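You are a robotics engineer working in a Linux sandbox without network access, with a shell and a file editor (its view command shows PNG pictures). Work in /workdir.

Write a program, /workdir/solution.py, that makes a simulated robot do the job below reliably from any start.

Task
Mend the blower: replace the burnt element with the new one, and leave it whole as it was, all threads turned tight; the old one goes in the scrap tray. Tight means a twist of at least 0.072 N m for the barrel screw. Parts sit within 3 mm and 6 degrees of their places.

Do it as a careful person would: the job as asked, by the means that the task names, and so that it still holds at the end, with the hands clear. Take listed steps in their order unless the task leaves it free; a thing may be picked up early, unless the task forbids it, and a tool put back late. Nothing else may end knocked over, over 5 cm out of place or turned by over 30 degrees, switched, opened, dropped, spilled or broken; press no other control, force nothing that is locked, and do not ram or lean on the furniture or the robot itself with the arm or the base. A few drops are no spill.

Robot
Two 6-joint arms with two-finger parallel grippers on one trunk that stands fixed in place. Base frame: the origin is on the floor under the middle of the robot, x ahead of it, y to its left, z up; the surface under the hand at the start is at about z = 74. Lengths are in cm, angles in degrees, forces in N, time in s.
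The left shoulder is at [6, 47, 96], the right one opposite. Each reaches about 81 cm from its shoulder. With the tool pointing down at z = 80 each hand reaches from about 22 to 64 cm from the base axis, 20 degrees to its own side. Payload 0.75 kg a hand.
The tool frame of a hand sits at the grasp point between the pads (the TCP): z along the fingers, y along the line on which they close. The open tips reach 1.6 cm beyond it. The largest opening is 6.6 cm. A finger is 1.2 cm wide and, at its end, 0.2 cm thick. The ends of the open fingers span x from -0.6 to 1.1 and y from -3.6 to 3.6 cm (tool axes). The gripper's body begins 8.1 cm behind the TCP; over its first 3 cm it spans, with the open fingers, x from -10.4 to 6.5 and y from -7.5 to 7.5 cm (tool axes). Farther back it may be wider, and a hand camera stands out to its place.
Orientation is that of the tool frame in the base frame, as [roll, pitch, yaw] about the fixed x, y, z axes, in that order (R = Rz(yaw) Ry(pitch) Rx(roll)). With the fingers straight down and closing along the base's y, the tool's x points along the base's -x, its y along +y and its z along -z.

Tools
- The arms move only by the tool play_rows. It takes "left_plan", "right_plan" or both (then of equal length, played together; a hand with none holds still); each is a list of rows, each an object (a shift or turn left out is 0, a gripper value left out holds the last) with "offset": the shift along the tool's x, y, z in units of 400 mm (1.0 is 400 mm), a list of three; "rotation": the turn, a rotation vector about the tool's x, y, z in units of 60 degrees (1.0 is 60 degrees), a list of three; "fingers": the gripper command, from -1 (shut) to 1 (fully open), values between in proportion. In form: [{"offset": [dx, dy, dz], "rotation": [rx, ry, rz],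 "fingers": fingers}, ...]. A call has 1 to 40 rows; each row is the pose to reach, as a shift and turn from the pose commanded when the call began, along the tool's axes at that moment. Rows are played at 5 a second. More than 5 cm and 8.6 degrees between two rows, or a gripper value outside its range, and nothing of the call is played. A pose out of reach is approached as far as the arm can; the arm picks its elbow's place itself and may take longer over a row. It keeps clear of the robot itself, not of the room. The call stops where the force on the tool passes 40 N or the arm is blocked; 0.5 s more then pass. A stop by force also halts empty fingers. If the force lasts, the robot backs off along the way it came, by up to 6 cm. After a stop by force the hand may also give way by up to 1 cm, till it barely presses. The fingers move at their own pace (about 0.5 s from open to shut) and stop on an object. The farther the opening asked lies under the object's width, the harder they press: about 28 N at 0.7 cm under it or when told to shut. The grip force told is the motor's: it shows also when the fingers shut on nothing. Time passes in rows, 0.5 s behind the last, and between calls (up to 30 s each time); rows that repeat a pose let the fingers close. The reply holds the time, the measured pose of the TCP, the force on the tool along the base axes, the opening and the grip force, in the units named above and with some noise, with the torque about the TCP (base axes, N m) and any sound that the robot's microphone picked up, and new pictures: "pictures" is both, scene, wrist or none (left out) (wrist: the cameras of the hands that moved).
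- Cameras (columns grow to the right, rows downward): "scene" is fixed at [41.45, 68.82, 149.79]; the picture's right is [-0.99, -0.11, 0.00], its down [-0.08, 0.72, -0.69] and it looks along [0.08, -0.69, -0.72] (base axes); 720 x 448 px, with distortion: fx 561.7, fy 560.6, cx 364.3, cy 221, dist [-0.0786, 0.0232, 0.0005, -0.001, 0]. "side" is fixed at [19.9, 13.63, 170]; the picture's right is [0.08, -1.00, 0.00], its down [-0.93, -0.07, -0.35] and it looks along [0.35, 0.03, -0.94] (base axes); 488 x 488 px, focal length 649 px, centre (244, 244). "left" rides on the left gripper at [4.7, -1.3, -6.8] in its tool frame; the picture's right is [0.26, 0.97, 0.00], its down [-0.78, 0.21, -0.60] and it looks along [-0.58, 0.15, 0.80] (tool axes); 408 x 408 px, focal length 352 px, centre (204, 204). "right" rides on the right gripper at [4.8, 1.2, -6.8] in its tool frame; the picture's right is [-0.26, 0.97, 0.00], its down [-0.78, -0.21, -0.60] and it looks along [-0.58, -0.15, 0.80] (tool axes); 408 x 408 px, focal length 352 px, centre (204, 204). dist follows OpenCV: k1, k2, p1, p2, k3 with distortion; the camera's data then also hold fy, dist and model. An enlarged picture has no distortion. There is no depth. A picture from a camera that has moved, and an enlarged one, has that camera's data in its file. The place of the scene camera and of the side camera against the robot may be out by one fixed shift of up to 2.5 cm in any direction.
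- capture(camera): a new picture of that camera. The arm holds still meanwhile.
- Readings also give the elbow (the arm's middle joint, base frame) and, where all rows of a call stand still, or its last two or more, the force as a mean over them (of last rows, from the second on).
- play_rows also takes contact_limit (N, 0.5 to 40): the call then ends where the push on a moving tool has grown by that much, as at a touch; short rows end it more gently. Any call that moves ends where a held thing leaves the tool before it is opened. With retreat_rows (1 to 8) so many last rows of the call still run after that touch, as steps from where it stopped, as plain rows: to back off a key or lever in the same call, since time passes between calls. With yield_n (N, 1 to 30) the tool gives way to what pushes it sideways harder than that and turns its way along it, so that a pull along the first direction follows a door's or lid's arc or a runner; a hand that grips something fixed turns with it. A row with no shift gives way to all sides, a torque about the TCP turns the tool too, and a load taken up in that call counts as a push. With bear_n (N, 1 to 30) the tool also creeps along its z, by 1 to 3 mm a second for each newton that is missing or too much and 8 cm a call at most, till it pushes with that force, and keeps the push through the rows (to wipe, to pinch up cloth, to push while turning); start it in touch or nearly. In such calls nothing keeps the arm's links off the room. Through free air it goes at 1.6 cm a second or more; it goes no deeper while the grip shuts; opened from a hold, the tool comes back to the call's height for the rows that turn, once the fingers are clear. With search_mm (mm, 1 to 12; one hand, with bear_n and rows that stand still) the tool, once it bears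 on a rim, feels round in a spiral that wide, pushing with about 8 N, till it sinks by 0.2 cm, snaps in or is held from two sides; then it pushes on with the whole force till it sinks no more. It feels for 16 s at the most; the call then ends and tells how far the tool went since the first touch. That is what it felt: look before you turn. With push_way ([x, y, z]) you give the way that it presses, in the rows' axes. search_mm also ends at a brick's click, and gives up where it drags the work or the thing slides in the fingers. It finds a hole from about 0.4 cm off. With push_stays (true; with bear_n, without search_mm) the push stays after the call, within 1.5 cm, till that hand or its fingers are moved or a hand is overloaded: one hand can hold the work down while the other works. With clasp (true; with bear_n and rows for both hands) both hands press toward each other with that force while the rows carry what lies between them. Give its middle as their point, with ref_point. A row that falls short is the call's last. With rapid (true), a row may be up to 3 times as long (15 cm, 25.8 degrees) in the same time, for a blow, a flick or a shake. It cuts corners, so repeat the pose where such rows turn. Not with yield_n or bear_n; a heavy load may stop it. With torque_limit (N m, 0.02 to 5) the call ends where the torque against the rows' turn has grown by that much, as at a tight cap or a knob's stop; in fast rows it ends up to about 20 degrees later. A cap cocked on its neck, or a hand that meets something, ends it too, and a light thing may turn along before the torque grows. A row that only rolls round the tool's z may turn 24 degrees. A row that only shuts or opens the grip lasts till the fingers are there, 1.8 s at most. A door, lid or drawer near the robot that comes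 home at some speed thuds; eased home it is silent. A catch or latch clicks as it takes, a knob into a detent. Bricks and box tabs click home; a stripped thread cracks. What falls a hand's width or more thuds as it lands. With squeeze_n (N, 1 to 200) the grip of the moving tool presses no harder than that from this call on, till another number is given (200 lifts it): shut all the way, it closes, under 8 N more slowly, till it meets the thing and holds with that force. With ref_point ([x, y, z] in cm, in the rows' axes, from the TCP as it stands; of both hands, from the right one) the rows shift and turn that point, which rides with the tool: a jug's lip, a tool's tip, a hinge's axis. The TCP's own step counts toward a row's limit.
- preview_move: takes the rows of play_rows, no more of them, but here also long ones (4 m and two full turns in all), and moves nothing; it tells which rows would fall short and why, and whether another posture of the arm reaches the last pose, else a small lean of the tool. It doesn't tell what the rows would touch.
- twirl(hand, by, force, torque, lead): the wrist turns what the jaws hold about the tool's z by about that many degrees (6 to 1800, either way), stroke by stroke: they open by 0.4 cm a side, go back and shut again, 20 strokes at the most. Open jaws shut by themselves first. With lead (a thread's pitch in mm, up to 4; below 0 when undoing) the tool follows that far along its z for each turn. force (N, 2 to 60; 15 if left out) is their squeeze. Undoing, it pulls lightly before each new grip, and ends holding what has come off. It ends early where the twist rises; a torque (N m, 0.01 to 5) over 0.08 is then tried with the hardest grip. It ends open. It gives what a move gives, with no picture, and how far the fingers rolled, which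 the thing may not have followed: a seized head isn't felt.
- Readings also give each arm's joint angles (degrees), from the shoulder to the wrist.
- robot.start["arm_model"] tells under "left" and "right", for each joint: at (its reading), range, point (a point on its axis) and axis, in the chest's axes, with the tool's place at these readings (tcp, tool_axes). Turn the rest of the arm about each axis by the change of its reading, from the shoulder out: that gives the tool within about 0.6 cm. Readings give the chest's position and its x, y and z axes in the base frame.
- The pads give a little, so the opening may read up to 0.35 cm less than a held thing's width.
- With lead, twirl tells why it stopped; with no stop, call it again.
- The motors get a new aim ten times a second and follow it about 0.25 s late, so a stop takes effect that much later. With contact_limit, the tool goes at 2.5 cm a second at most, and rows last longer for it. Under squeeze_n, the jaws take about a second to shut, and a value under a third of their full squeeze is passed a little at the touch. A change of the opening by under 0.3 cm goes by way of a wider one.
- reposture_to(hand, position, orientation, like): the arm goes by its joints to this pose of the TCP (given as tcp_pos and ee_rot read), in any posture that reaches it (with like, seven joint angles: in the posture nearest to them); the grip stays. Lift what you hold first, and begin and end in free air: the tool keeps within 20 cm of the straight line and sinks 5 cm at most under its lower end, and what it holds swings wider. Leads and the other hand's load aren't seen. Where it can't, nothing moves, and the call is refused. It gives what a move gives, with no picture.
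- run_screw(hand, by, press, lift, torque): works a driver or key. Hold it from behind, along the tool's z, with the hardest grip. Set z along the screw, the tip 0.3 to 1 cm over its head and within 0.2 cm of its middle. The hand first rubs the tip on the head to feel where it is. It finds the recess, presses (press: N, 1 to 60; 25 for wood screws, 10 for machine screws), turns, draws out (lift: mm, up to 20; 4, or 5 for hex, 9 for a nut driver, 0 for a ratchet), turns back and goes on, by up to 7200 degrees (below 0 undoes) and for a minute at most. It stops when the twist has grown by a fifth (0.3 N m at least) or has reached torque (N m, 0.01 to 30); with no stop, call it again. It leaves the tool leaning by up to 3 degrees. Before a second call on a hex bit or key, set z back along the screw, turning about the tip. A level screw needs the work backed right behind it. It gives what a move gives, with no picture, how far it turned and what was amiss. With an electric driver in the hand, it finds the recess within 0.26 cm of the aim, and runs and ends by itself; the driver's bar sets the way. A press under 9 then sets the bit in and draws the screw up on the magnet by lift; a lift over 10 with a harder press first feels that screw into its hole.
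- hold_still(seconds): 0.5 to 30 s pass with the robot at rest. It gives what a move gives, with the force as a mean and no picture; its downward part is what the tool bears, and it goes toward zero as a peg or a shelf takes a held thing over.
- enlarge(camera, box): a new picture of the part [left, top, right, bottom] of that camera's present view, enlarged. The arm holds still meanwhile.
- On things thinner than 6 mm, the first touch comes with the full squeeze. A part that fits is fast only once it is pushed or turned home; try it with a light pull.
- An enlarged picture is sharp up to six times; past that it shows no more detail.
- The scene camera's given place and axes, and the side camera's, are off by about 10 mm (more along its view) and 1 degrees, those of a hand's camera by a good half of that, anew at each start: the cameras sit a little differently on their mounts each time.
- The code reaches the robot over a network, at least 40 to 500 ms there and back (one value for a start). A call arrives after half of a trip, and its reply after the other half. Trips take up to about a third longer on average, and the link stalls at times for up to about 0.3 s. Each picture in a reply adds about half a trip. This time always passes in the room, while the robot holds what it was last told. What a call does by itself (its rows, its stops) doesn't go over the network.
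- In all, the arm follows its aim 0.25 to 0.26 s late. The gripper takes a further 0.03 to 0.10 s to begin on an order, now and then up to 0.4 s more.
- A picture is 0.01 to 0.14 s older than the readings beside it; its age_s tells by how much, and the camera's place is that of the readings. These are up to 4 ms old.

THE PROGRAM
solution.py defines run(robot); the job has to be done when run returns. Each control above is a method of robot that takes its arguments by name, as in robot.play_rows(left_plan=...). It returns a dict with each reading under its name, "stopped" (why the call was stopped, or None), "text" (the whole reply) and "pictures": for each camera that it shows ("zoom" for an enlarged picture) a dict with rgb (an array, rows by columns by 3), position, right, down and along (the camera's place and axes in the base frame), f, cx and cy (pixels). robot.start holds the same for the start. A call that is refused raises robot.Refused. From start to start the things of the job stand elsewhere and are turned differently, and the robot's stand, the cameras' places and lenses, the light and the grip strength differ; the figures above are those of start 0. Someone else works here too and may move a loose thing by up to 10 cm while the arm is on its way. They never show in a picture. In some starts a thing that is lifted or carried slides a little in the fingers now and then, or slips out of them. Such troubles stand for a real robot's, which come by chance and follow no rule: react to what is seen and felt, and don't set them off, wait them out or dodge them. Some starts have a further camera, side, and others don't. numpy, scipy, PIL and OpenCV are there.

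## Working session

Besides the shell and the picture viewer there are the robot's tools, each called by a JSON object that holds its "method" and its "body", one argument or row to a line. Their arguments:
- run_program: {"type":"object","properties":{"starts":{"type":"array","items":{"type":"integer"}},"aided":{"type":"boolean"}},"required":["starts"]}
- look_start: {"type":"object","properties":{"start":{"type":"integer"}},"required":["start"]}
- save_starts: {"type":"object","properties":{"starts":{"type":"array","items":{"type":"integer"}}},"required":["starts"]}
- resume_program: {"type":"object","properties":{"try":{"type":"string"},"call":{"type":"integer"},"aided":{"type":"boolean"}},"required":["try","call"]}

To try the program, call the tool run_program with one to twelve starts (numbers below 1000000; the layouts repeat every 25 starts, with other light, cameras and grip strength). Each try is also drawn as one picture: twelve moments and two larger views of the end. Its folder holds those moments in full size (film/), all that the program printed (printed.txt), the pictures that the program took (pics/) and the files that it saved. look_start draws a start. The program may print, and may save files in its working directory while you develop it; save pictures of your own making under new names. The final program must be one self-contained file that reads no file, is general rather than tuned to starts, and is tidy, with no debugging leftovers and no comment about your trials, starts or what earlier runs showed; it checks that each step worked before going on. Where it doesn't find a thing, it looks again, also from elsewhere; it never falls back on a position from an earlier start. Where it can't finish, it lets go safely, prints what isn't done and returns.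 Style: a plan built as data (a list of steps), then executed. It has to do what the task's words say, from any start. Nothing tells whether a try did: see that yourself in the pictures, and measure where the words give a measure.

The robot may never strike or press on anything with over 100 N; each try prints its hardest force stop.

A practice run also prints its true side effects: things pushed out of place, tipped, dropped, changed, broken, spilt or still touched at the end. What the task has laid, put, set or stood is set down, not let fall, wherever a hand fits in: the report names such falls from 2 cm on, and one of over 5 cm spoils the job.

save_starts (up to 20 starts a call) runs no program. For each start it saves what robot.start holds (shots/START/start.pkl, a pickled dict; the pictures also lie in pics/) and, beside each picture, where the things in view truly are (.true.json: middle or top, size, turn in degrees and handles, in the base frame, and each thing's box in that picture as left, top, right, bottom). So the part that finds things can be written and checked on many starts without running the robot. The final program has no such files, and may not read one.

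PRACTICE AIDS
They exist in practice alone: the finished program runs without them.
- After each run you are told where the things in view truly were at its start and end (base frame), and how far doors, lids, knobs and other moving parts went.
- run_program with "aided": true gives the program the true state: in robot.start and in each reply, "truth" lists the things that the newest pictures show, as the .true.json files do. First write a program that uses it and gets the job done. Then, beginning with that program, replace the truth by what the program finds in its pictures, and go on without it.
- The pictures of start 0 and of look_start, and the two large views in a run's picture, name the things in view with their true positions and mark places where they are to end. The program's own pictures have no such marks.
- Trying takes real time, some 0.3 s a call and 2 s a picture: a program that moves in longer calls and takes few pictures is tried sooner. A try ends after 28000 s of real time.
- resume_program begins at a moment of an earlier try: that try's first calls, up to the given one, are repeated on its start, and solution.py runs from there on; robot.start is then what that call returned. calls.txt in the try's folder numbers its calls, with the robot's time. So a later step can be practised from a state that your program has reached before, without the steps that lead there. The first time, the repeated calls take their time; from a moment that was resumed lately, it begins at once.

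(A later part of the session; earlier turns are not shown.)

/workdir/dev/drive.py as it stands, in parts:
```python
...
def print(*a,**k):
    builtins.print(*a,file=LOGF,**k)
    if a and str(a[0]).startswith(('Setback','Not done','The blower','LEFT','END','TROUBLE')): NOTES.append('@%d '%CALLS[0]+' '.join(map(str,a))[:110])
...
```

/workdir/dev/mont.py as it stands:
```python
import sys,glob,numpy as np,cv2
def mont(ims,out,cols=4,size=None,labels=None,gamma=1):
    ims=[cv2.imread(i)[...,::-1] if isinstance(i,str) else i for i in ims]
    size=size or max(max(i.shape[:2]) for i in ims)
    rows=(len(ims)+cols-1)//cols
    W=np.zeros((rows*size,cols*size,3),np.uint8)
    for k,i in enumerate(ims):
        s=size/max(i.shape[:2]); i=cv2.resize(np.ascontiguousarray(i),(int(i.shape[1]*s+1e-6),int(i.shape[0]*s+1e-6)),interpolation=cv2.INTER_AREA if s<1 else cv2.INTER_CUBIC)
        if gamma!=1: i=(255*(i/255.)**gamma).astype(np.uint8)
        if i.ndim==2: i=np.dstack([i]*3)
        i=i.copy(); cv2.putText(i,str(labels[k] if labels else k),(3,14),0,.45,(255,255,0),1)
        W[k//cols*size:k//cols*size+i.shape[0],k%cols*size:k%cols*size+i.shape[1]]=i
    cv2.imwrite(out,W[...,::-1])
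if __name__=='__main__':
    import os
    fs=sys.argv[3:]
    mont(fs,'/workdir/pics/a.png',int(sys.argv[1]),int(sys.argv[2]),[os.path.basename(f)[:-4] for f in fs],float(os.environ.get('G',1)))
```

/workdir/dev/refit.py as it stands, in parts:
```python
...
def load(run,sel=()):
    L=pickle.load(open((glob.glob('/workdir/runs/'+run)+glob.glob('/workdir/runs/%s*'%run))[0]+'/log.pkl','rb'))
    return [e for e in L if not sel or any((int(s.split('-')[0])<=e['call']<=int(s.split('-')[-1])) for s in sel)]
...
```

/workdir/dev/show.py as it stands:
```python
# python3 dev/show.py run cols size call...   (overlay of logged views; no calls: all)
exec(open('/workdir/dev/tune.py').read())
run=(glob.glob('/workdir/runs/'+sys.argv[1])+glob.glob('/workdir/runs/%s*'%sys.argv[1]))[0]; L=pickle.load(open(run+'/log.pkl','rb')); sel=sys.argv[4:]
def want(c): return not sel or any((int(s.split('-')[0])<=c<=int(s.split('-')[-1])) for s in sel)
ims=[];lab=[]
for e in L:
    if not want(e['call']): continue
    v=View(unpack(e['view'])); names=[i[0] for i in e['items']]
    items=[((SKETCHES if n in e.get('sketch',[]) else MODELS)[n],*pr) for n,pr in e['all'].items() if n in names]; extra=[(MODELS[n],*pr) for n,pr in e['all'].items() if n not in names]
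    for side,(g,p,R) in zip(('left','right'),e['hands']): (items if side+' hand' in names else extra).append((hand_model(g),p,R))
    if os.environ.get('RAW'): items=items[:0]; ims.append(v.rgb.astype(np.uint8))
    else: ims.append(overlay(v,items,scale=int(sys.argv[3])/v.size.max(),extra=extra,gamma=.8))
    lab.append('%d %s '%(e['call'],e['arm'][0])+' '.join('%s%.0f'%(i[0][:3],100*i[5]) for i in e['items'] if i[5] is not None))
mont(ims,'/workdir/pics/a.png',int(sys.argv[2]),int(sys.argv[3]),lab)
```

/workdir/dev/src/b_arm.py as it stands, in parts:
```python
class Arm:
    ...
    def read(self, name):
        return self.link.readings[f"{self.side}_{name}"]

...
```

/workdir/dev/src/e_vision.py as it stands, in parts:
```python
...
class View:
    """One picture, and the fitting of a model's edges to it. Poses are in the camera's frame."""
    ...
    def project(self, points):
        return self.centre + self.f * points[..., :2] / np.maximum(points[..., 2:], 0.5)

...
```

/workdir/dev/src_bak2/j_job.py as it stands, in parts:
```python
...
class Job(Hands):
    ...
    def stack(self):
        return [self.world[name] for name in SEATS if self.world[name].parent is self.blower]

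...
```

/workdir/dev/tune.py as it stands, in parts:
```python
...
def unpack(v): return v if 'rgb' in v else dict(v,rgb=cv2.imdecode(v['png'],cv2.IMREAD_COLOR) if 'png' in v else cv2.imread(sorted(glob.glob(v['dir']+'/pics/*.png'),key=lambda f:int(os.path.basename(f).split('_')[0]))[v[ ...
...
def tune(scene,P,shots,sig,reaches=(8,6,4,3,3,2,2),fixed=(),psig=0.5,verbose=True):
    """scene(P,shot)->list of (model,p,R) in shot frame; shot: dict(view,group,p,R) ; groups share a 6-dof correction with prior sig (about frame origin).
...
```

```bash
cd /workdir && awk '/STEP 9/{f=1} /STEP 18/{exit} f' runs/069_start53/log.txt | cut -c1-200 | grep -v "^TOUCH" | head -90; python3 dev/show.py 069_start53 4 400 885-915 970 982-984 1007-1009 1067-1069 1210-1212 1300-1302 1415-1417 2>&1 | tail -5
```

```text
STEP 9 undo 0 call 115 t 176.2 real 185
  > 115 pick_lying driver
   shut 126 right driver gap [2.58] h 10.89 off [0.   0.02 0.69] axis [-1.   -0.    0.01]
  > 128 hand_over driver
   shut 147 left driver gap [2.23] h 12.99 off [-0.23  0.08  0.  ] axis [-0.01 -0.   -1.  ]
   sight 156 [ 0.01  0.01 13.04] d [ 0.06 -0.02  0.  ] roll -100 gap 2.23 fit [0.95, 1.0]
   stroke 178 n 12 0 -1 False M -0.05 q7 135 pre [0.04 0.22 0.54] sat [-0.02  0.06  0.55] tip [ 0.05  0.01 12.96] d [ 0.05 -0.   -0.  ] at [-0.    0.01  0.56] fit blo96 boa0 bar98 [84.4, 84.4]
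   stroke 190 n 10 0 -1 False M -0.02 q7 135 pre [0.08 0.01 0.59] sat [ 0.01 -0.11  0.63] tip [-0.03  0.   12.95] d [-0.09 -0.01  0.  ] at [-0.01 -0.03  0.62] fit blo97 boa0 bar93 [84.5, 84.4]
   stroke 202 n 9 0 -1 False M -0.05 q7 135 pre [0.08 0.07 0.67] sat [-0.03 -0.05  0.68] tip [-0.07 -0.01 12.95] d [-0.04 -0.01  0.  ] at [-0.02 -0.02  0.68] fit blo97 boa0 bar95 [84.6, 84.4]
   stroke 219 n 14 0 -1 False M -0.06 q7 134 pre [0.12 0.18 0.72] sat [0.02 0.06 0.75] tip [-0.02  0.01 12.95] d [ 0.04  0.01 -0.  ] at [0.02 0.02 0.75] fit blo97 boa0 bar95 [84.6, 84.4]
   stroke 236 n 14 0 -1 False M -0.04 q7 135 pre [0.07 0.1  0.79] sat [-0.02 -0.    0.82] tip [-0.01 -0.   12.94] d [ 0.   -0.01 -0.  ] at [-0.01 -0.    0.82] fit blo96 boa0 bar93 [84.7, 84.4]
   stroke 254 n 15 0 -1 False M -0.05 q7 135 pre [0.09 0.05 0.83] sat [ 0.   -0.07  0.87] tip [-0.06 -0.   12.94] d [-0.05 -0.01  0.  ] at [-0.01 -0.02  0.87] fit blo98 boa0 bar94 [84.7, 84.4]
   stroke 274 n 18 0 -1 False M -0.05 q7 135 pre [0.08 0.16 0.86] sat [-0.    0.06  0.88] tip [-0.01 -0.   12.94] d [ 0.04  0.   -0.  ] at [0.   0.01 0.88] fit blo97 boa0 bar94 [84.8, 84.4]
   stroke 293 n 17 0 -1 False M -0.06 q7 135 pre [0.02 0.44 0.95] sat [-0.06  0.3   0.96] tip [ 0.24  0.01 12.93] d [ 0.24  0.01 -0.  ] at [-0.    0.06  0.97] fit blo96 boa0 bar94 [84.8, 84.4]
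   stroke 303 n 7 0 -1 False M -0.04 q7 135 pre [ 0.15 -0.05  0.97] sat [ 0.06 -0.18  1.  ] tip [ 0.09  0.01 12.93] d [-0.15  0.    0.  ] at [ 0.02 -0.03  0.99] fit blo99 boa0 bar95 [84.9, 84.4]
   stroke 319 n 13 0 -1 False M -0.03 q7 135 pre [ 0.1  -0.02  0.97] sat [ 0.   -0.1   1.01] tip [ 0.02  0.   12.93] d [-0.08 -0.01  0.  ] at [-0.01 -0.02  1.01] fit blo99 boa0 bar95 [84.9, 84.4]
STEP 10 undo 1 call 322 t 435.1 real 512
   sight 325 [ 0.04  0.02 13.01] d [0.02 0.01 0.08] roll -100 gap 2.23 fit [0.95, 0.97]
   stroke 346 n 10 1 -1 False M -0.04 q7 134 pre [0.07 0.37 0.54] sat [-0.02  0.27  0.54] tip [ 0.25  0.02 12.92] d [ 0.2  0.  -0. ] at [0.01 0.06 0.55] fit blo96 boa0 bar100 [84.9, 84.4]
   stroke 362 n 14 1 -1 False M -0.06 q7 135 pre [ 0.12 -0.15  0.6 ] sat [ 0.03 -0.27  0.6 ] tip [ 0.03  0.01 12.92] d [-0.22 -0.    0.01] at [-0.   -0.06  0.59] fit blo97 boa0 bar100 [84.9, 84.5]
   stroke 379 n 14 1 -1 False M -0.07 q7 135 pre [ 0.11 -0.03  0.65] sat [ 0.01 -0.13  0.65] tip [-0.07  0.01 12.92] d [-0.1 -0.   0. ] at [-0.   -0.03  0.65] fit blo97 boa0 bar100 [84.9, 84.6]
   stroke 393 n 11 1 -1 False M -0.01 q7 135 pre [0.11 0.13 0.73] sat [0.01 0.09 0.73] tip [ 0.01  0.02 12.92] d [ 0.07  0.01 -0.  ] at [0.01 0.02 0.73] fit blo95 boa0 bar100 [84.9, 84.6]
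   stroke 403 n 8 1 -1 False M 0.02 q7 135 pre [ 0.12 -0.02  0.81] sat [-0.01 -0.12  0.8 ] tip [-0.08  0.01 12.91] d [-0.09 -0.01  0.  ] at [-0.01 -0.03  0.8 ] fit blo96 boa0 bar100 [84.9, 84.7]
   stroke 413 n 7 1 -1 False M 0.0 q7 135 pre [0.04 0.06 0.86] sat [-0.04 -0.03  0.84] tip [-0.1  -0.01 12.91] d [-0.02 -0.01  0.  ] at [-0.02 -0.01  0.84] fit blo96 boa0 bar99 [84.9, 84.7]
   stroke 425 n 9 1 -1 False M -0.04 q7 135 pre [0.01 0.11 0.91] sat [-0.06  0.02  0.89] tip [-0.07 -0.03 12.91] d [ 0.02 -0.02 -0.  ] at [-0.03  0.    0.89] fit blo96 boa0 bar100 [84.9, 84.8]
   stroke 440 n 12 1 -1 False M -0.03 q7 135 pre [0.02 0.05 0.99] sat [-0.06 -0.05  1.  ] tip [-0.1  -0.05 12.91] d [-0.03 -0.02  0.  ] at [-0.04 -0.01  1.  ] fit blo95 boa0 bar100 [84.9, 84.9]
   stroke 461 n 18 1 -1 False M -0.02 q7 135 pre [ 0.04 -0.05  1.3 ] at [-0.05 -0.14  1.28] fit blo95 boa0 bar98 [84.9, 84.9]
   sight 469 [ 0.08 -0.01 12.97] d [0.17 0.04 0.07] roll -100 gap 2.23 fit [0.95, 0.98]
   stroke 487 n 8 1 -1 False M 0.0 q7 134 pre [-0.48 -0.15  0.45] at [-0.59 -0.24  0.43] fit blo96 boa0 bar95 [84.9, 84.9]
   sight 495 [ 0.41 -0.01 12.98] d [0.33 0.   0.06] roll -100 gap 2.23 fit [0.96, 0.98]
   stroke 513 n 8 1 -1 False M -0.02 q7 134 pre [ 0.17 -0.21  1.02] sat [ 0.1  -0.29  1.03] tip [ 0.18  0.01 12.89] d [-0.23  0.01  0.01] at [ 0.05 -0.06  1.01] fit blo96 boa0 bar99 [84.9, 84.9]
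   stroke 523 n 7 1 -1 False M -0.03 q7 135 pre [ 0.08 -0.07  1.03] sat [ 0.   -0.13  1.03] tip [ 0.08  0.   12.89] d [-0.1 -0.   0. ] at [-0.01 -0.03  1.02] fit blo95 boa0 bar100 [84.9, 84.9]
STEP 11 put_back driver call 527 t 691.1 real 798
  > 527 hand_over driver
   shut 548 right driver gap [2.56] h 10.91 off [0.   0.03 0.44] axis [-1.    0.    0.01]
   = 568 blower err[0.36 0.25 0.25] tilt 0.1/0 yaw 0/-90.0; driver err[ 0.53 -0.11 -0.2 ] tilt 86.4/0 yaw -90/90.0
STEP 12 take_off barrel call 568 t 751.8 real 871
  > 568 pull_off barrel
   shut 577 left barrel gap [3.23] h 6.10 off [0.   0.04 0.  ] axis [-0.  0. -1.]
   gauge 582 barrel [-0.14 -0.    0.98] [ 0.19 -0.17 -0.  ] fit blo91 boa0 sle100 bar98 F [2.6, -0.7, -6.6]
   = 595 blower err[0.39 0.15 0.26] tilt 0.1/0 yaw 0/-90.0; barrel err[0.28 0.25 0.16] tilt 0.0/0 yaw -90/180.0
STEP 13 take_off sleeve call 595 t 785.7 real 918
  > 595 pull_off sleeve
   shut 609 left sleeve gap [2.73] h 4.19 off [ 0.04  0.02 -0.  ] axis [-0. -0. -1.]
   gauge 614 sleeve [-0.08 -0.    1.39] [-0.02 -0.07  0.19] fit blo92 boa100 bur100 sle96 F [3.1, -1.7, -7.0]
  > 616 park sleeve
   = 628 blower err[0.41 0.12 0.27] tilt 0.1/0 yaw 0/-90.0; sleeve err[ 0.47 -0.02  0.2 ] tilt 0.0/0 yaw -1/-89.0
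STEP 14 scrap burnt element call 628 t 823.7 real 962
  > 628 pull_off burnt element
   shut 640 left burnt element gap [2.16] h 3.98 off [0.02 0.01 0.  ] axis [ 0. -0. -1.]
      ~ call 642 ['heard: pop']
   gauge 645 burnt element [-0.18  0.06  1.2 ] [-0.41 -0.61 -0.21] fit blo94 boa100 bur98 F [2.5, -1.2, -6.1]
  > 647 hand_over burnt element
   shut 660 right burnt element gap [2.12] h 0.70 off [-0.   -0.01  0.4 ] axis [-1.   -0.01 -0.  ]
  > 683 seek burnt element
   = 687 blower err[0.44 0.15 0.25] tilt 0.1/0 yaw 0/-90.0; burnt element err[ 0.61  0.05 -0.04] tilt 90.1/90 yaw 105/14.0
STEP 15 put_on new element call 687 t 899.9 real 1046
  > 687 pick_lying new element
  > 687 find_pins new element
   shut 711 left new element gap [2.16] h 0.70 off [ 0.   -0.01  1.14] axis [ 1. -0. -0.]
  > 713 lay_handily new element
  > 728 pick_lying new element
  > 728 find_pins new element
   shut 751 right new element gap [2.16] h 0.75 off [-0.    0.04  0.42] axis [-1.  0. -0.]
  > 753 hand_over new element
   shut 766 left new element gap [2.16] h 3.75 off [-0.08  0.01  0.  ] axis [-0.   -0.01 -1.  ]
   gauge 775 new element [0.18 0.23 3.31] [   0.21   -0.06 -179.56] fit blo96 boa99 new94 F [-9.2, 5.8, -0.2]
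   gauge 780 new element [ 0.08 -0.03  1.57] [   0.09    0.04 -179.86] fit blo93 boa99 new92 F [-0.8, -0.6, -0.5]
   gauge 784 new element [0.01 0.02 1.1 ] [   0.      0.12 -179.86] fit blo92 boa100 new95 F [-5.7, 2.7, -0.9]
   gauge 788 new element [0.09 0.05 0.91] [   0.1     0.47 -179.68] fit blo89 boa100 new92 F [4.1, -3.0, 14.6]
   gauge 793 new element [0.07 0.02 1.38] [   0.18    0.39 -179.75] fit blo92 boa98 new93 F [0.0, 1.3, 0.7]
   gauge 805 new element [-0.03  0.04  0.64] [ -0.14   0.19 179.94] fit blo91 boa99 new94 F [0.0, 0.1, 5.5]
      ~ call 806 ['heard: snap']
  > 807 is_fast
   = 810 blower err[0.43 0.21 0.28] tilt 0.0/0 yaw 0/-90.0; new element err[0.38 0.2  0.19] tilt 0.1/0 yaw -180/93.0
STEP 16 put_on sleeve call 810 t 1056.8 real 1209
  > 810 pick_standing sleeve
   shut 822 left sleeve gap [2.73] h 4.22 off [ 0.02  0.01 -0.  ] axis [-0. -0. -1.]
   gauge 828 sleeve [0.03 0.02 8.65] [-0.5   0.11  0.48] fit blo100 boa100 new86 sle77 F [11.3, -7.3, 1.6]
   gauge 834 sleeve [0.   0.03 6.7 ] [-0.02  0.4  -0.19] fit blo100 boa100 new88 sle80 F [1.5, -0.2, -5.6]
   gauge 839 sleeve [-0.06  0.01  5.57] [ 0.08 -0.06 -0.12] fit blo99 boa100 new87 sle83 F [2.3, -1.3, -6.1]
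   gauge 851 sleeve [0.03 0.02 4.67] [-0.02 -0.12 -0.09] fit blo100 boa0 new88 sle86 F [1.1, -0.7, 4.5]
   gauge 854 sleeve [-0.07 -0.04  1.11] [-0.06 -0.18  0.18] fit blo96 boa0 new0 sle88 F [1.7, 0.2, 4.3]
   gauge 862 sleeve [0.01 0.   0.01] [ 0.3  -0.   -0.13] fit blo97 boa0 new0 sle87 F [0.1, -0.6, 8.6]
   = 864 blower err[0.45 0.18 0.28] tilt 0.0/0 yaw 0/-90.0; sleeve err[0.43 0.17 0.24] tilt 0.3/0 yaw 0/-85.0
STEP 17 put_on barrel call 864 t 1113.0 real 1277
  > 864 pick_standing barrel
   shut 878 left barrel gap [3.23] h 6.15 off [-0.01  0.02 -0.  ] axis [ 0. -0. -1.]
   gauge 885 barrel [ 0.01 -0.05  9.66] [ 0.21  1.4  -0.01] fit blo100 boa97 sle100 bar99 F [15.9, -9.2, 1.9]
   gauge 888 barrel [ 0.03 -0.05  8.3 ] [ 0.04 -0.02 -0.17] fit blo100 boa100 sle100 bar99 F [14.2, -8.9, 1.2]
```

View /workdir/pics/a.png

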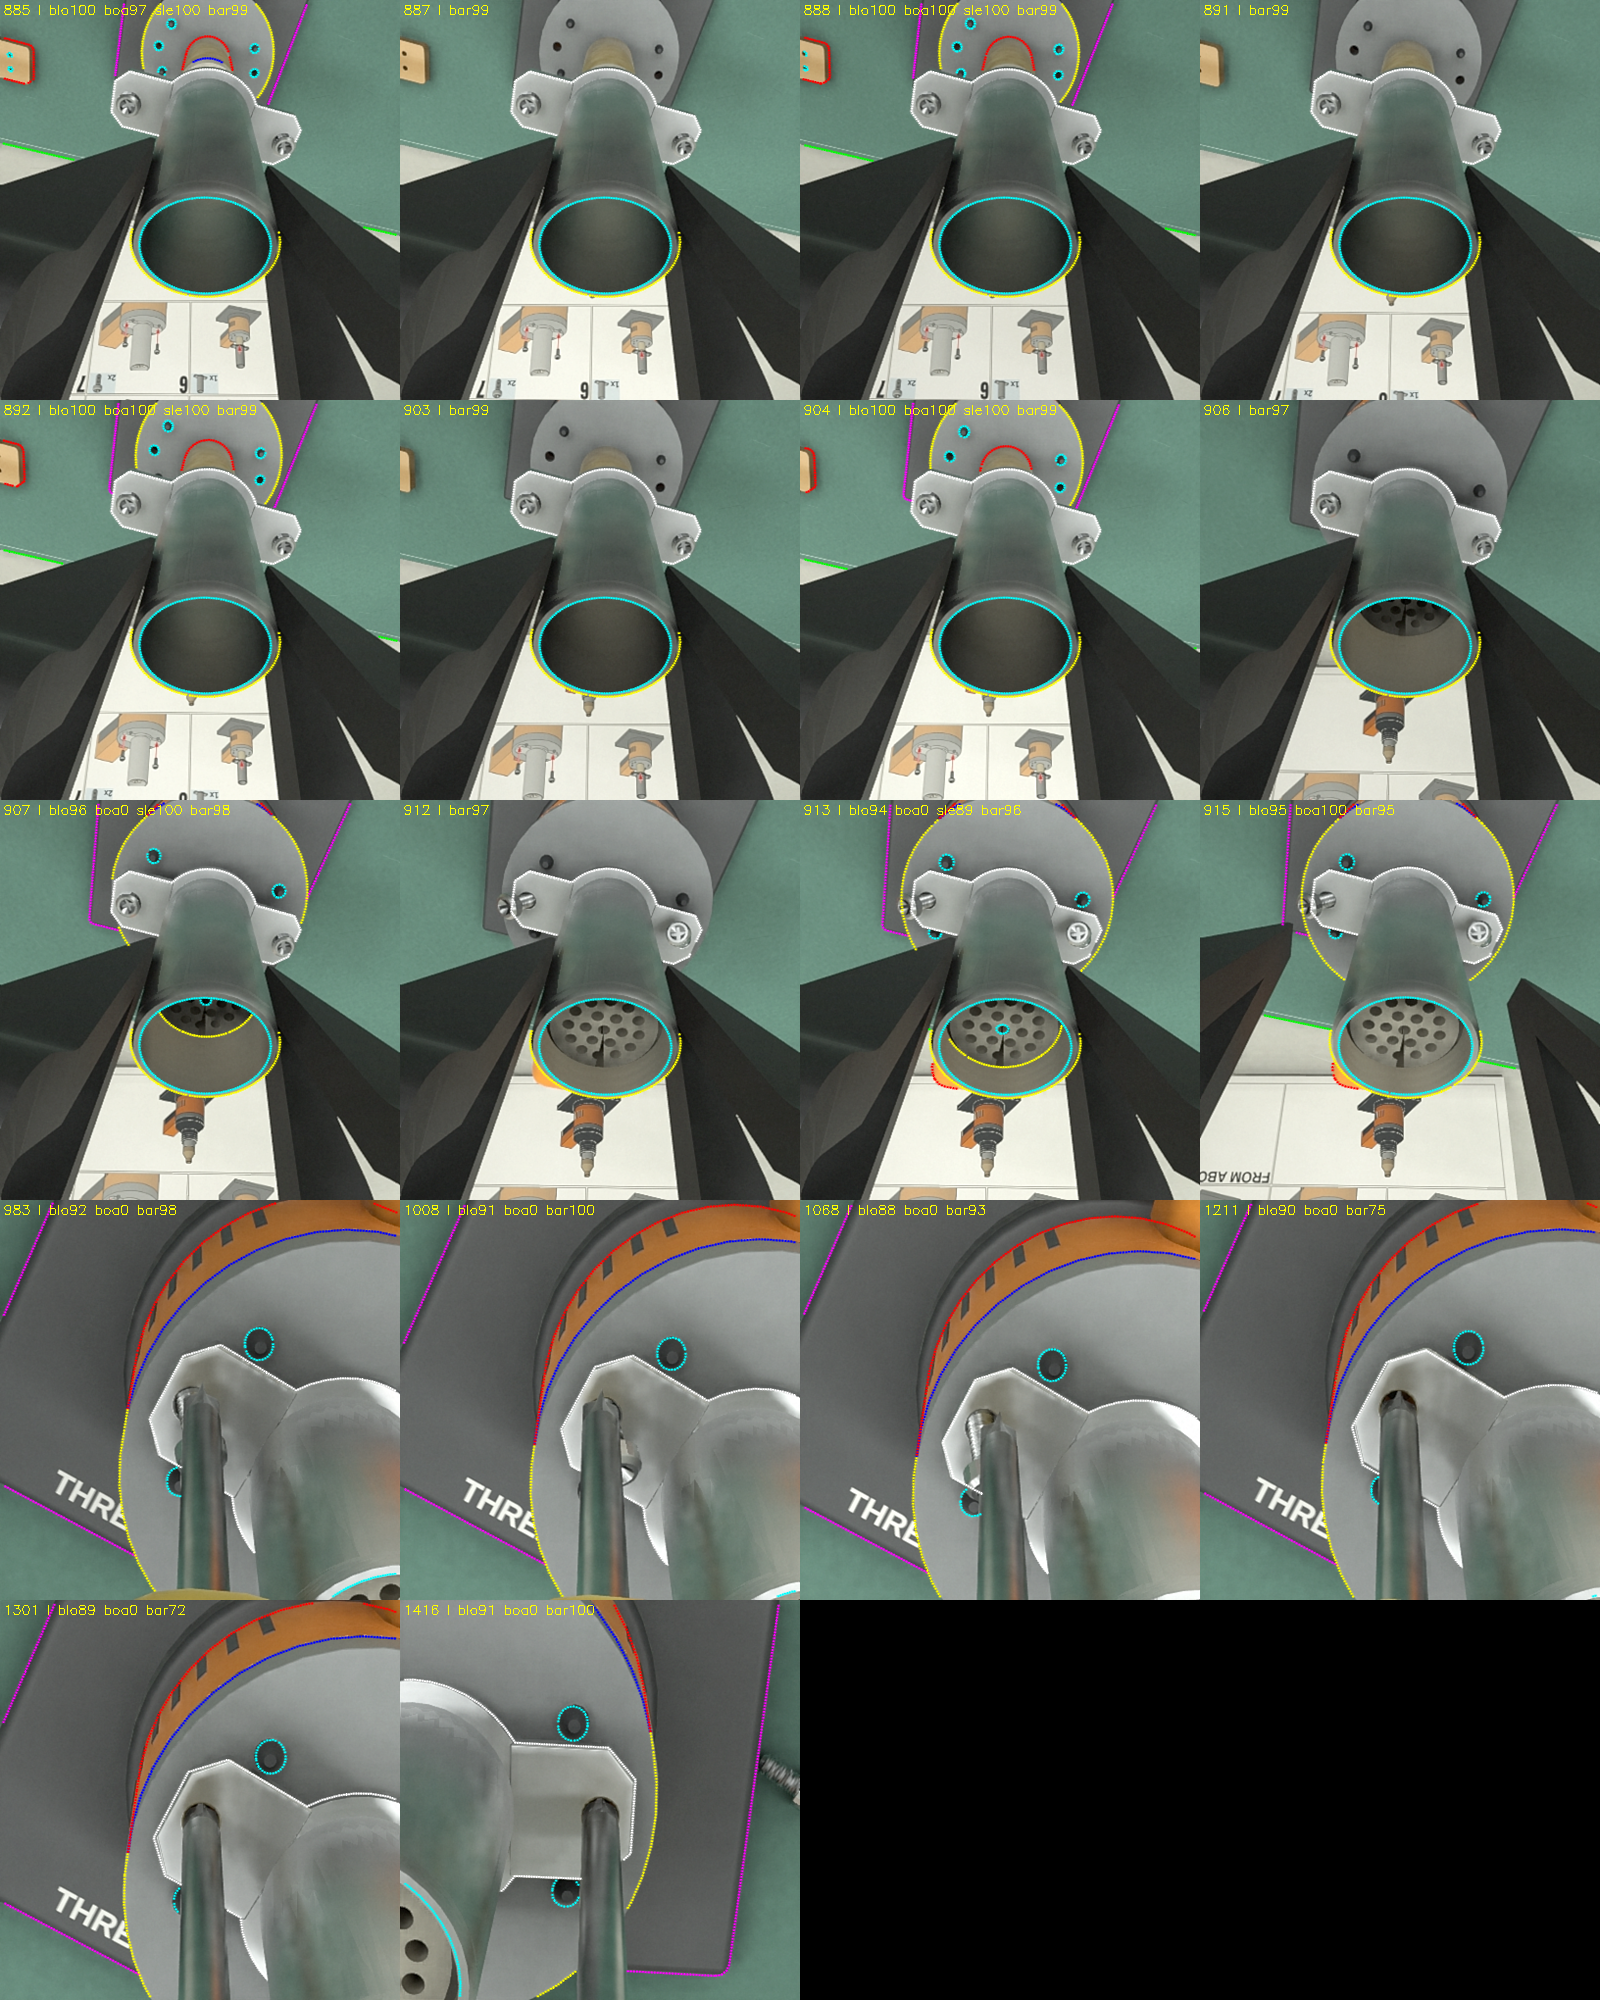

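```bash
cd /workdir && for s in 51 53 58 63 67 70 71; do echo "== $s"; awk '/STEP 17/{f=1} f&&/gauge|   = /{print} f&&/stroke/{print; n++; if(n>=1) exit}' runs/069_start$s/log.txt | tail -4 | cut -c1-200; done; grep -n "barrel screw" -A0 runs/069_start53/printed.txt | head; python3 - <<'E'
import json
T=json.load(open('/workdir/shots/0/pics/000_side.true.json')) if __import__('os').path.exists('/workdir/shots/0/pics/000_side.true.json') else None
print([t for t in T if 'screw' in t['name'] and 'driver' not in t['name']] if T else None)
E
```

```text
== 51
   gauge 880 barrel [-0.03  0.05  1.28] [ 0.01 -0.55 -0.12] fit blo100 boa0 sle31 bar97 F [0.7, -0.2, 4.4]
   gauge 893 barrel [ 0.06 -0.06 -0.01] [ 0.   -0.04 -0.14] fit blo98 boa0 sle100 bar95 F [4.3, -3.4, 10.0]
   = 895 blower err[-0.4  -0.19  0.24] tilt 0.2/0 yaw -0/-90.0; barrel err[-0.39 -0.1   0.26] tilt 0.2/0 yaw -0/-90.0
   stroke 962 n 10 0 1 False M -0.01 q7 -134 pre [-0.2  -0.16  1.1 ] sat [-0.16 -0.06  1.08] tip [ 0.17 -0.03 12.95] d [ 0.13 -0.   -0.  ] at [-0.04 -0.01  1.08] fit blo92 boa0 bar99 [84.9, 84.9]
== 53
   gauge 907 barrel [-0.02 -0.08  1.19] [-0.13  0.11 -0.04] fit blo96 boa0 sle100 bar98 F [1.2, 0.0, 2.6]
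   gauge 913 barrel [-0.    0.05  0.  ] [0.02 0.32 0.04] fit blo94 boa0 sle89 bar96 F [2.5, -2.2, 9.4]
   = 915 blower err[0.45 0.17 0.27] tilt 0.1/0 yaw 0/-90.0; barrel err[0.43 0.11 0.28] tilt 0.1/0 yaw 0/-90.0
   stroke 982 n 8 0 1 False M -0.05 q7 -135 pre [ 0.04 -0.14  0.6 ] at [ 0.15 -0.07  0.56] fit blo92 boa0 bar98 [85.0, 85.1]
== 58
   gauge 1278 barrel [0.05 0.05 1.29] [ 0.42 -1.97 -0.28] fit blo98 boa0 sle42 bar97 F [3.0, -1.8, 2.7]
   gauge 1284 barrel [ 0.07 -0.06 -0.01] [ 0.03  0.07 -0.18] fit blo98 boa0 sle88 bar97 F [6.3, -6.5, 9.9]
   = 1286 blower err[ 1.01 -0.48  0.41] tilt 0.4/0 yaw -1/-90.0; barrel err[ 0.95 -0.5   0.39] tilt 0.3/0 yaw -1/-90.0
   stroke 1363 n 9 0 1 False M -0.02 q7 -134 pre [-0.04 -0.05  1.  ] sat [0.02 0.03 0.99] tip [ 0.03 -0.01 12.85] d [-0.02  0.01  0.  ] at [0.   0.02 0.98] fit blo95 boa0 bar100 [84.9]
== 63
   gauge 935 barrel [ 0.09 -0.09  1.43] [ 0.09 -0.74 -0.26] fit blo100 boa0 sle100 bar96 F [2.0, -0.9, 3.1]
   gauge 941 barrel [ 0.03 -0.06 -0.03] [-0.08  0.09 -0.15] fit blo97 boa0 sle97 bar93 F [12.0, -8.2, 10.9]
   = 943 blower err[ 1.07 -0.78  0.49] tilt 0.3/0 yaw -1/-90.0; barrel err[ 1.01 -0.75  0.46] tilt 0.2/0 yaw -1/-90.0
   stroke 1018 n 15 0 1 False M -0.02 q7 -134 pre [-0.18  0.06  0.94] sat [-0.14  0.09  0.94] tip [-0.15 -0.03 12.88] d [ 0.08  0.02 -0.  ] at [-0.05  0.09  0.94] fit blo94 boa0 bar99 [84.8, 84.9]
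== 67
   gauge 961 barrel [ 0.06 -0.09  1.78] [ 0.07 -0.15  0.32] fit blo100 boa0 sle49 bar96 F [16.3, -15.6, 0.1]
   gauge 968 barrel [-0.03 -0.06  0.03] [-0.08  0.2  -0.39] fit blo96 boa0 sle100 bar94 F [-0.3, 0.8, 6.2]
   = 970 blower err[-0.32  0.5   0.22] tilt 0.2/0 yaw 1/-90.0; barrel err[-0.29  0.53  0.21] tilt 0.3/0 yaw 0/-90.0
   stroke 1049 n 14 0 1 False M -0.02 q7 -134 pre [-0.06 -0.15  0.94] sat [-0.05  0.    0.95] tip [ 0.05  0.07 13.06] d [ 0.04  0.   -0.  ] at [-0.01  0.    0.95] fit blo96 boa0 bar100 [84.8]
== 70
   gauge 898 barrel [-0.03 -0.06  1.15] [-0.18 -0.01  0.31] fit blo100 boa0 sle93 bar92 F [0.4, -1.1, 3.2]
   gauge 908 barrel [-0.02  0.03  0.01] [-0.    0.05  0.37] fit blo97 boa0 sle100 bar88 F [-2.5, 3.4, 9.4]
   = 910 blower err[-0.02 -0.37  0.63] tilt 0.6/0 yaw -1/-90.0; barrel err[-0.16 -0.32  0.59] tilt 0.5/0 yaw -0/-90.0
   stroke 969 n 10 0 1 False M 0.01 q7 -134 pre [-0.12 -0.27  0.46] at [-0.1  -0.22  0.44] fit blo93 boa0 bar93 [84.9]
== 71
   gauge 1204 barrel [-0.05 -0.01  1.05] [ 0.21  0.08 -0.4 ] fit blo98 boa0 sle33 bar97 F [0.5, -0.3, 3.5]
   gauge 1215 barrel [ 0.06 -0.09  0.04] [-0.04  0.09  0.07] fit blo95 boa0 sle100 bar90 F [1.4, -1.0, 10.4]
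   = 1217 blower err[-0.3  -0.    0.08] tilt 0.2/0 yaw -0/-90.0; barrel err[-0.2   0.02  0.1 ] tilt 0.3/0 yaw -0/-90.0
   stroke 1289 n 7 0 1 False M 0.01 q7 -135 pre [-0.15 -0.02  0.93] sat [-0.17  0.05  0.91] tip [-0.02  0.02 12.92] d [ 0.12  0.01 -0.  ] at [-0.05  0.05  0.91] fit blo89 boa0 bar93 [84.8, 84.9]Traceback (most recent call last):
  File "<stdin>", line 3, in <module>
TypeError: string indices must be integers, not 'str'
```

```bash
cd /workdir && awk '/STEP 15/{f=1} f' runs/069_start70/log.txt | cut -c1-200 | grep -v "^TOUCH\|gauge.*\(new element\|sleeve\)" | head -120
```

```text
STEP 15 put_on new element call 606 t 772.6 real 880
  > 606 pick_lying new element
  > 606 find_pins new element
   shut 630 right new element gap [2.17] h 0.61 off [-0.14 -0.04  1.23] axis [0.99 0.02 0.12]
   at put_on:140 > fetch:318 > pick_lying:152 > regard:82 call 632
Setback in 'put on new element': the new element does not show in the jaws
STEP - recover call 632 t 809.5 real 932
  > 635 check_blower
STEP 15 put_on new element call 637 t 835.0 real 953
  > 637 lay_handily new element
  > 649 pick_lying new element
  > 649 find_pins new element
   shut 668 right new element gap [2.14] h 0.77 off [-0.    0.06  0.45] axis [-1. -0. -0.]
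  > 670 hand_over new element
   shut 686 left new element gap [2.17] h 3.76 off [ 0.02 -0.05  0.  ] axis [ 0. -0. -1.]
      ~ call 813 ['heard: snap']
  > 813 is_fast
   = 815 blower err[-0.02 -0.31  0.63] tilt 0.6/0 yaw -1/-90.0; new element err[-0.14 -0.22  0.51] tilt 0.5/0 yaw -1/86.0
STEP 16 put_on sleeve call 815 t 1003.3 real 1153
  > 815 pick_standing sleeve
   shut 829 left sleeve gap [2.73] h 4.04 off [-0.05  0.04 -0.  ] axis [ 0.   -0.01 -1.  ]
   = 862 blower err[-0.01 -0.36  0.63] tilt 0.6/0 yaw -1/-90.0; sleeve err[-0.12 -0.28  0.54] tilt 0.4/0 yaw -1/-92.0
STEP 17 put_on barrel call 862 t 1051.5 real 1221
  > 862 pick_standing barrel
   shut 871 left barrel gap [3.22] h 6.24 off [0.02 0.01 0.  ] axis [ 0.  0. -1.]
   gauge 878 barrel [-0.24 -0.11  9.69] [ 0.13  0.44 -0.6 ] fit blo100 boa93 sle100 bar83 F [12.8, -12.7, 1.8]
   gauge 884 barrel [ 0.07 -0.01  8.19] [-0.04  1.38  0.21] fit blo100 boa100 sle100 bar92 F [-10.1, 7.7, -3.9]
   gauge 888 barrel [ 0.07 -0.03  7.16] [-0.12 -0.13  0.27] fit blo100 boa100 sle100 bar96 F [12.1, -10.5, 0.5]
   gauge 895 barrel [-0.01  0.07  6.47] [ 0.13  0.01 -0.22] fit blo100 boa100 sle100 bar94 F [-3.4, 3.0, 0.9]
   gauge 898 barrel [-0.03 -0.06  1.15] [-0.18 -0.01  0.31] fit blo100 boa0 sle93 bar92 F [0.4, -1.1, 3.2]
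   gauge 908 barrel [-0.02  0.03  0.01] [-0.    0.05  0.37] fit blo97 boa0 sle100 bar88 F [-2.5, 3.4, 9.4]
   = 910 blower err[-0.02 -0.37  0.63] tilt 0.6/0 yaw -1/-90.0; barrel err[-0.16 -0.32  0.59] tilt 0.5/0 yaw -0/-90.0
STEP 18 tighten 0 call 910 t 1098.6 real 1279
  > 910 pick_lying driver
   shut 922 right driver gap [2.57] h 10.95 off [0.   0.   0.47] axis [-1. -0.  0.]
  > 924 hand_over driver
   shut 941 left driver gap [2.23] h 12.87 off [ 0.03 -0.05  0.  ] axis [-0.01 -0.01 -1.  ]
   sight 949 [ 0.02  0.06 13.  ] d [0.   0.01 0.02] roll -100 gap 2.23 fit [0.95, 0.95]
   stroke 969 n 10 0 1 False M 0.01 q7 -134 pre [-0.12 -0.27  0.46] at [-0.1  -0.22  0.44] fit blo93 boa0 bar93 [84.9]
   sight 976 [ 0.12  0.04 12.99] d [ 0.09 -0.02  0.08] roll -100 gap 2.23 fit [0.96, 0.97]
   stroke 998 n 10 0 1 False M 0.04 q7 -134 pre [0.1  0.14 0.39] at [0.13 0.2  0.36] fit blo95 boa0 bar100 [85.1]
   sight 1005 [ 0.41  0.04 12.99] d [ 0.29 -0.    0.03] roll -100 gap 2.23 fit [0.94, 0.97]
   stroke 1031 n 16 0 1 False M 0.0 q7 -134 pre [0.37 0.3  0.41] at [0.38 0.34 0.35] fit blo92 boa0 bar100 [85.1]
   sight 1038 [ 0.43  0.03 12.99] d [ 0.03 -0.01  0.04] roll -100 gap 2.23 fit [0.92, 0.97]
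   stroke 1059 n 9 0 1 False M -0.02 q7 -135 pre [0.35 0.51 0.44] at [0.36 0.57 0.38] fit blo95 boa0 bar98 [85.1]
   sight 1066 [ 0.63  0.02 12.98] d [ 0.2  -0.01  0.04] roll -100 gap 2.23 fit [0.93, 0.98]
  > 1066 hand_over driver
   shut 1080 right driver gap [2.54] h 11.00 off [0.   0.04 0.35] axis [-1.    0.01  0.01]
  > 1086 hand_over driver
   shut 1101 left driver gap [2.26] h 12.81 off [-0.12 -0.07  0.  ] axis [-0.  0. -1.]
   at tighten:262 > drive:249 > bring_bit:192 > fetch:322 > hand_over:289 > stand_by:50 > travel:44 > route:67 call 1104
Setback in 'tighten 0': there is no free way for the right hand
STEP - recover call 1104 t 1341.5 real 1506
   at recover:281 > stand_by:50 > travel:44 > route:67 call 1106
STEP 18 tighten 0 call 1106 t 1345.6 real 1509
   sight 1111 [ 0.03  0.05 12.93] d [0.01 0.02 0.04] roll -99 gap 2.26 fit [0.92, 0.97]
   stroke 1130 n 8 0 1 False M 0.01 q7 -135 pre [-0.02  0.06  0.39] at [0.01 0.11 0.33] fit blo95 boa0 bar100 [85.1]
   sight 1137 [ 0.03  0.05 12.91] d [ 0.   -0.    0.08] roll -99 gap 2.26 fit [0.92, 0.97]
   stroke 1158 n 10 0 1 False M -0.03 q7 -134 pre [-0.03  0.03  0.42] at [0.02 0.07 0.37] fit blo95 boa0 bar100 [75.2]
   sight 1165 [ 0.03  0.05 12.91] d [-0.   -0.    0.12] roll -99 gap 2.26 fit [0.94, 0.97]
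   stroke 1183 n 9 0 1 False M -0.05 q7 -135 pre [0.06 0.07 0.43] at [0.1  0.11 0.37] fit blo94 boa0 bar100 [75.2]
   sight 1191 [ 0.03  0.05 12.92] d [-0.    0.    0.07] roll -99 gap 2.26 fit [0.92, 0.97]
   stroke 1210 n 9 0 1 False M -0.03 q7 -134 pre [0.15 0.14 0.65] at [0.18 0.21 0.61] fit blo89 boa0 bar100 [85.1]
   sight 1217 [ 0.03  0.05 12.91] d [-0.   -0.    0.11] roll -99 gap 2.26 fit [0.91, 0.95]
   stroke 1235 n 9 0 1 False M 0.01 q7 -135 pre [-0.02  0.04  0.53] at [-0.    0.12  0.48] fit blo95 boa0 bar100 [75.2]
   sight 1242 [ 0.03  0.05 12.92] d [-0.    0.    0.08] roll -99 gap 2.26 fit [0.91, 0.95]
   stroke 1258 n 7 0 1 False M 0.06 q7 -134 pre [0.11 0.11 0.56] at [0.15 0.16 0.5 ] fit blo93 boa0 bar100 [75.2]
   sight 1265 [ 0.03  0.05 12.91] d [ 0.   -0.    0.09] roll -99 gap 2.26 fit [0.93, 0.97]
   stroke 1284 n 9 0 1 False M 0.02 q7 -134 pre [0.07 0.14 0.28] at [0.1  0.19 0.24] fit blo94 boa0 bar73 [85.0]
   sight 1291 [ 0.01  0.05 12.93] d [-0.02 -0.    0.09] roll -99 gap 2.26 fit [0.93, 0.98]
   stroke 1310 n 10 0 1 False M -0.02 q7 -134 pre [-0.   -0.16  0.53] sat [ 0.02 -0.1   0.49] tip [ 0.    0.03 12.86] d [-0.01 -0.02  0.  ] at [ 0.01 -0.08  0.49] fit blo94 boa0 bar78 [85.0]
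   stroke 1319 n 7 0 1 False M 0.04 q7 -134 pre [-0.06 -0.01 -0.34] at [-0.    0.06 -0.45] fit blo94 boa0 bar62 [84.9]
   sight 1327 [ 0.01  0.04 12.93] d [0.01 0.01 0.07] roll -100 gap 2.26 fit [0.92, 0.97]
   stroke 1345 n 9 0 1 False M 0.05 q7 -135 pre [-0.    0.05 -0.12] at [-0.02  0.09 -0.17] fit blo93 boa0 bar61 [75.2]
   sight 1352 [-0.02  0.05 12.92] d [-0.03  0.01  0.16] roll -99 gap 2.26 fit [0.94, 0.95]
   stroke 1371 n 9 0 1 False M 0.07 q7 -135 pre [ 0.23 -0.19  0.43] sat [ 0.26 -0.15  0.43] tip [-0.2   0.02 12.77] d [-0.18 -0.03  0.  ] at [ 0.07 -0.13  0.42] fit blo92 boa0 bar99 [75.2]
   stroke 1389 n 15 0 1 False M 0.06 q7 -134 pre [ 0.1  -0.57  0.42] at [ 0.13 -0.55  0.42] fit blo91 boa0 bar98 [75.2]
   sight 1397 [-0.1   0.07 12.93] d [0.1  0.05 0.16] roll -99 gap 2.26 fit [0.95, 0.97]
   stroke 1417 n 11 0 1 False M -0.03 q7 -134 pre [ 0.16 -0.33  0.41] sat [ 0.17 -0.3   0.39] tip [-0.19  0.01 12.8 ] d [-0.1  -0.06  0.  ] at [ 0.06 -0.24  0.39] fit blo90 boa0 bar99 [75.2]
   stroke 1432 n 13 0 1 False M 0.03 q7 -135 pre [-0.3   0.03 -0.29] at [-0.29  0.08 -0.37] fit blo93 boa0 bar66 [75.2]
   sight 1439 [ 0.03  0.05 12.92] d [0.22 0.05 0.12] roll -99 gap 2.26 fit [0.95, 0.95]
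   stroke 1458 n 9 0 1 False M 0.02 q7 -134 pre [-0.07 -0.01 -0.24] at [-0.05  0.01 -0.32] fit blo94 boa0 bar65 [75.2]
   sight 1466 [ 0.02  0.06 12.95] d [-0.01  0.    0.15] roll -98 gap 2.26 fit [0.88, 0.88]
      ~ call 1467 ['heard: thud']
   stroke 1485 n 9 0 1 False M 0.0 q7 -134 pre [-0.03 -0.02 -0.27] at [ 0.01 -0.   -0.28] fit blo92 boa0 bar0 [75.2]
   sight 1492 [-0.04  0.03 12.96] d [-0.07 -0.02  0.1 ] roll -100 gap 2.26 fit [0.92, 0.95]
   stroke 1510 n 9 0 1 False M -0.02 q7 -134 pre [-0.12  0.06 -0.05] at [-0.09  0.09 -0.05] fit blo93 boa0 bar2 [75.2]
   sight 1517 [ 0.02  0.03 12.95] d [ 0.06 -0.    0.11] roll -99 gap 2.26 fit [0.95, 0.95]
   stroke 1539 n 9 0 1 False M 0.03 q7 -135 pre [-0.02  0.01 -0.2 ] at [ 0.02  0.03 -0.19] fit blo93 boa0 bar4 [75.2]
   sight 1547 [-0.05  0.04 12.95] d [-0.06  0.01  0.12] roll -99 gap 2.23 fit [0.92, 0.93]
   stroke 1567 n 9 0 1 False M 0.0 q7 -134 pre [-0.05 -0.1  -0.07] at [-0.02 -0.07 -0.08] fit blo93 boa0 bar3 [75.2]
   sight 1574 [ 0.    0.03 12.96] d [ 0.04 -0.01  0.09] roll -99 gap 2.23 fit [0.94, 0.97]
      ! call 1593 stopped in row 18 (left hand): the torque grew by the amount asked; the commanded pose is 
      ! call 1594 stopped in row 3 (left hand): the torque grew by the amount asked; the commanded pose is n
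   stroke 1594 n 10 0 1 True M -0.11 q7 -63 pre [-0.    0.03 -0.41] at [ 0.    0.09 -0.44] fit blo94 boa0 bar6 [75.2]
STEP 19 tighten 1 call 1598 t 1978.1 real 2130
   sight 1601 [-0.16  0.07 12.98] d [-0.16  0.03  0.12] roll -99 gap 2.23 fit [0.94, 0.97]
   stroke 1621 n 10 1 1 False M 0.02 q7 -136 pre [-0.07 -0.06 -0.  ] at [-0.06 -0.02  0.01] fit blo93 boa0 bar5 [75.2]
   sight 1628 [ 0.01  0.04 12.98] d [ 0.17 -0.03  0.13] roll -99 gap 2.23 fit [0.9, 0.95]
   stroke 1644 n 7 1 1 False M 0.03 q7 -136 pre [-0.1   0.04  0.16] at [-0.07  0.08  0.19] fit blo93 boa0 bar4 [75.2]
   sight 1651 [ 0.    0.03 12.98] d [-0.01 -0.01  0.12] roll -99 gap 2.23 fit [0.91, 0.95]
   stroke 1677 n 10 1 1 False M -0.01 q7 -136 pre [0.01 0.08 0.16] at [0.05 0.11 0.17] fit blo88 boa0 bar4 [75.2]
   sight 1684 [ 0.    0.03 12.98] d [-0.01 -0.    0.11] roll -99 gap 2.23 fit [0.9, 0.95]
   stroke 1703 n 9 1 1 False M 0.02 q7 -136 pre [0.17 0.25 0.15] at [0.18 0.27 0.17] fit blo91 boa0 bar3 [75.2]
   sight 1710 [-0.01  0.03 13.  ] d [-0.01 -0.    0.12] roll -99 gap 2.23 fit [0.91, 0.95]
   stroke 1729 n 9 1 1 False M 0.0 q7 -136 pre [-0.03  0.09  0.09] at [-0.01  0.13  0.1 ] fit blo89 boa0 bar5 [75.2]
   sight 1736 [-0.02  0.02 13.  ] d [-0.01 -0.    0.14] roll -99 gap 2.23 fit [0.92, 0.95]
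   stroke 1759 n 9 1 1 False M 0.0 q7 -137 pre [0.03 0.2  0.21] at [0.04 0.21 0.23] fit blo87 boa0 bar3 [75.2]
   sight 1766 [-0.02  0.02 13.  ] d [-0.01 -0.    0.15] roll -99 gap 2.23 fit [0.92, 0.97]
   stroke 1790 n 12 1 1 False M 0.01 q7 -136 pre [-0.16  0.01  0.28] at [-0.13  0.04  0.29] fit blo95 boa0 bar4 [75.2]
   sight 1797 [-0.03  0.02 13.  ] d [-0.01 -0.    0.13] roll -99 gap 2.23 fit [0.92, 0.95]
   stroke 1817 n 8 1 1 False M -0.01 q7 -136 pre [0.08 0.04 0.2 ] at [0.08 0.07 0.21] fit blo91 boa0 bar5 [75.2]
   sight 1825 [-0.02  0.01 13.  ] d [ 0.   -0.    0.14] roll -99 gap 2.23 fit [0.91, 0.97]
   stroke 1843 n 8 1 1 False M -0.01 q7 -137 pre [-0.1  -0.12  0.19] at [-0.08 -0.11  0.21] fit blo95 boa0 bar4 [75.2]
   sight 1850 [ 0.    0.01 13.  ] d [ 0.02 -0.    0.13] roll -99 gap 2.23 fit [0.94, 0.97]
   stroke 1870 n 10 1 1 False M 0.01 q7 -136 pre [-0.15  0.12  0.09] at [-0.12  0.13  0.1 ] fit blo94 boa0 bar4 [75.2]
   sight 1877 [ 0.01  0.01 13.01] d [ 0.01 -0.    0.12] roll -99 gap 2.23 fit [0.93, 0.97]
   stroke 1899 n 9 1 1 False M 0.01 q7 -137 pre [0.05 0.12 0.14] at [0.07 0.14 0.15] fit blo93 boa0 bar4 [75.2]
   sight 1906 [ 0.19 -0.01 12.99] d [ 0.18 -0.02  0.11] roll -100 gap 2.23 fit [0.94, 0.97]
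   stroke 1927 n 9 1 1 False M 0.02 q7 -136 pre [0.27 0.44 0.35] at [0.29 0.47 0.37] fit blo94 boa0 bar1 [75.2]
```

```bash
cd /workdir && cat > dev/t_screws.py <<'E'
exec(open('/workdir/dev/tune.py').read())
ims=[];lab=[]
for spec in sys.argv[1:]:
    run,calls=spec.split(':'); L=pickle.load(open(glob.glob('/workdir/runs/'+run)[0]+'/log.pkl','rb'))
    for c in map(int,calls.split(',')):
        e=min(L,key=lambda e:abs(e['call']-c)); v=View(unpack(e['view'])); p,R=e['all']['barrel']
        for h in SCREW_HOLES:
            P=p+R@(h+.6*Z); c0=v.project(P); s=v.f/P[2]*1.5
            g=np.linspace(-s,s,250); M=np.stack(np.meshgrid(g,g),-1)+c0
            im=cv2.remap(v.rgb,M.astype(np.float32),None,cv2.INTER_CUBIC); ims.append(np.clip(im,0,255).astype(np.uint8)); lab.append('%s %d'%(run[-2:],e['call']))
mont(ims,'/workdir/pics/a.png',8,200,lab)
E
python3 dev/t_screws.py 069_start53:885,907,913,915 069_start70:878,898,908,910 069_start51:860,880,893,895 069_start58:1260,1278,1284,1286 069_start63:920,935,941,943 069_start67:945,961,968,970 069_start71:1190,1204,1215,1217
```

```text
(no output)
```

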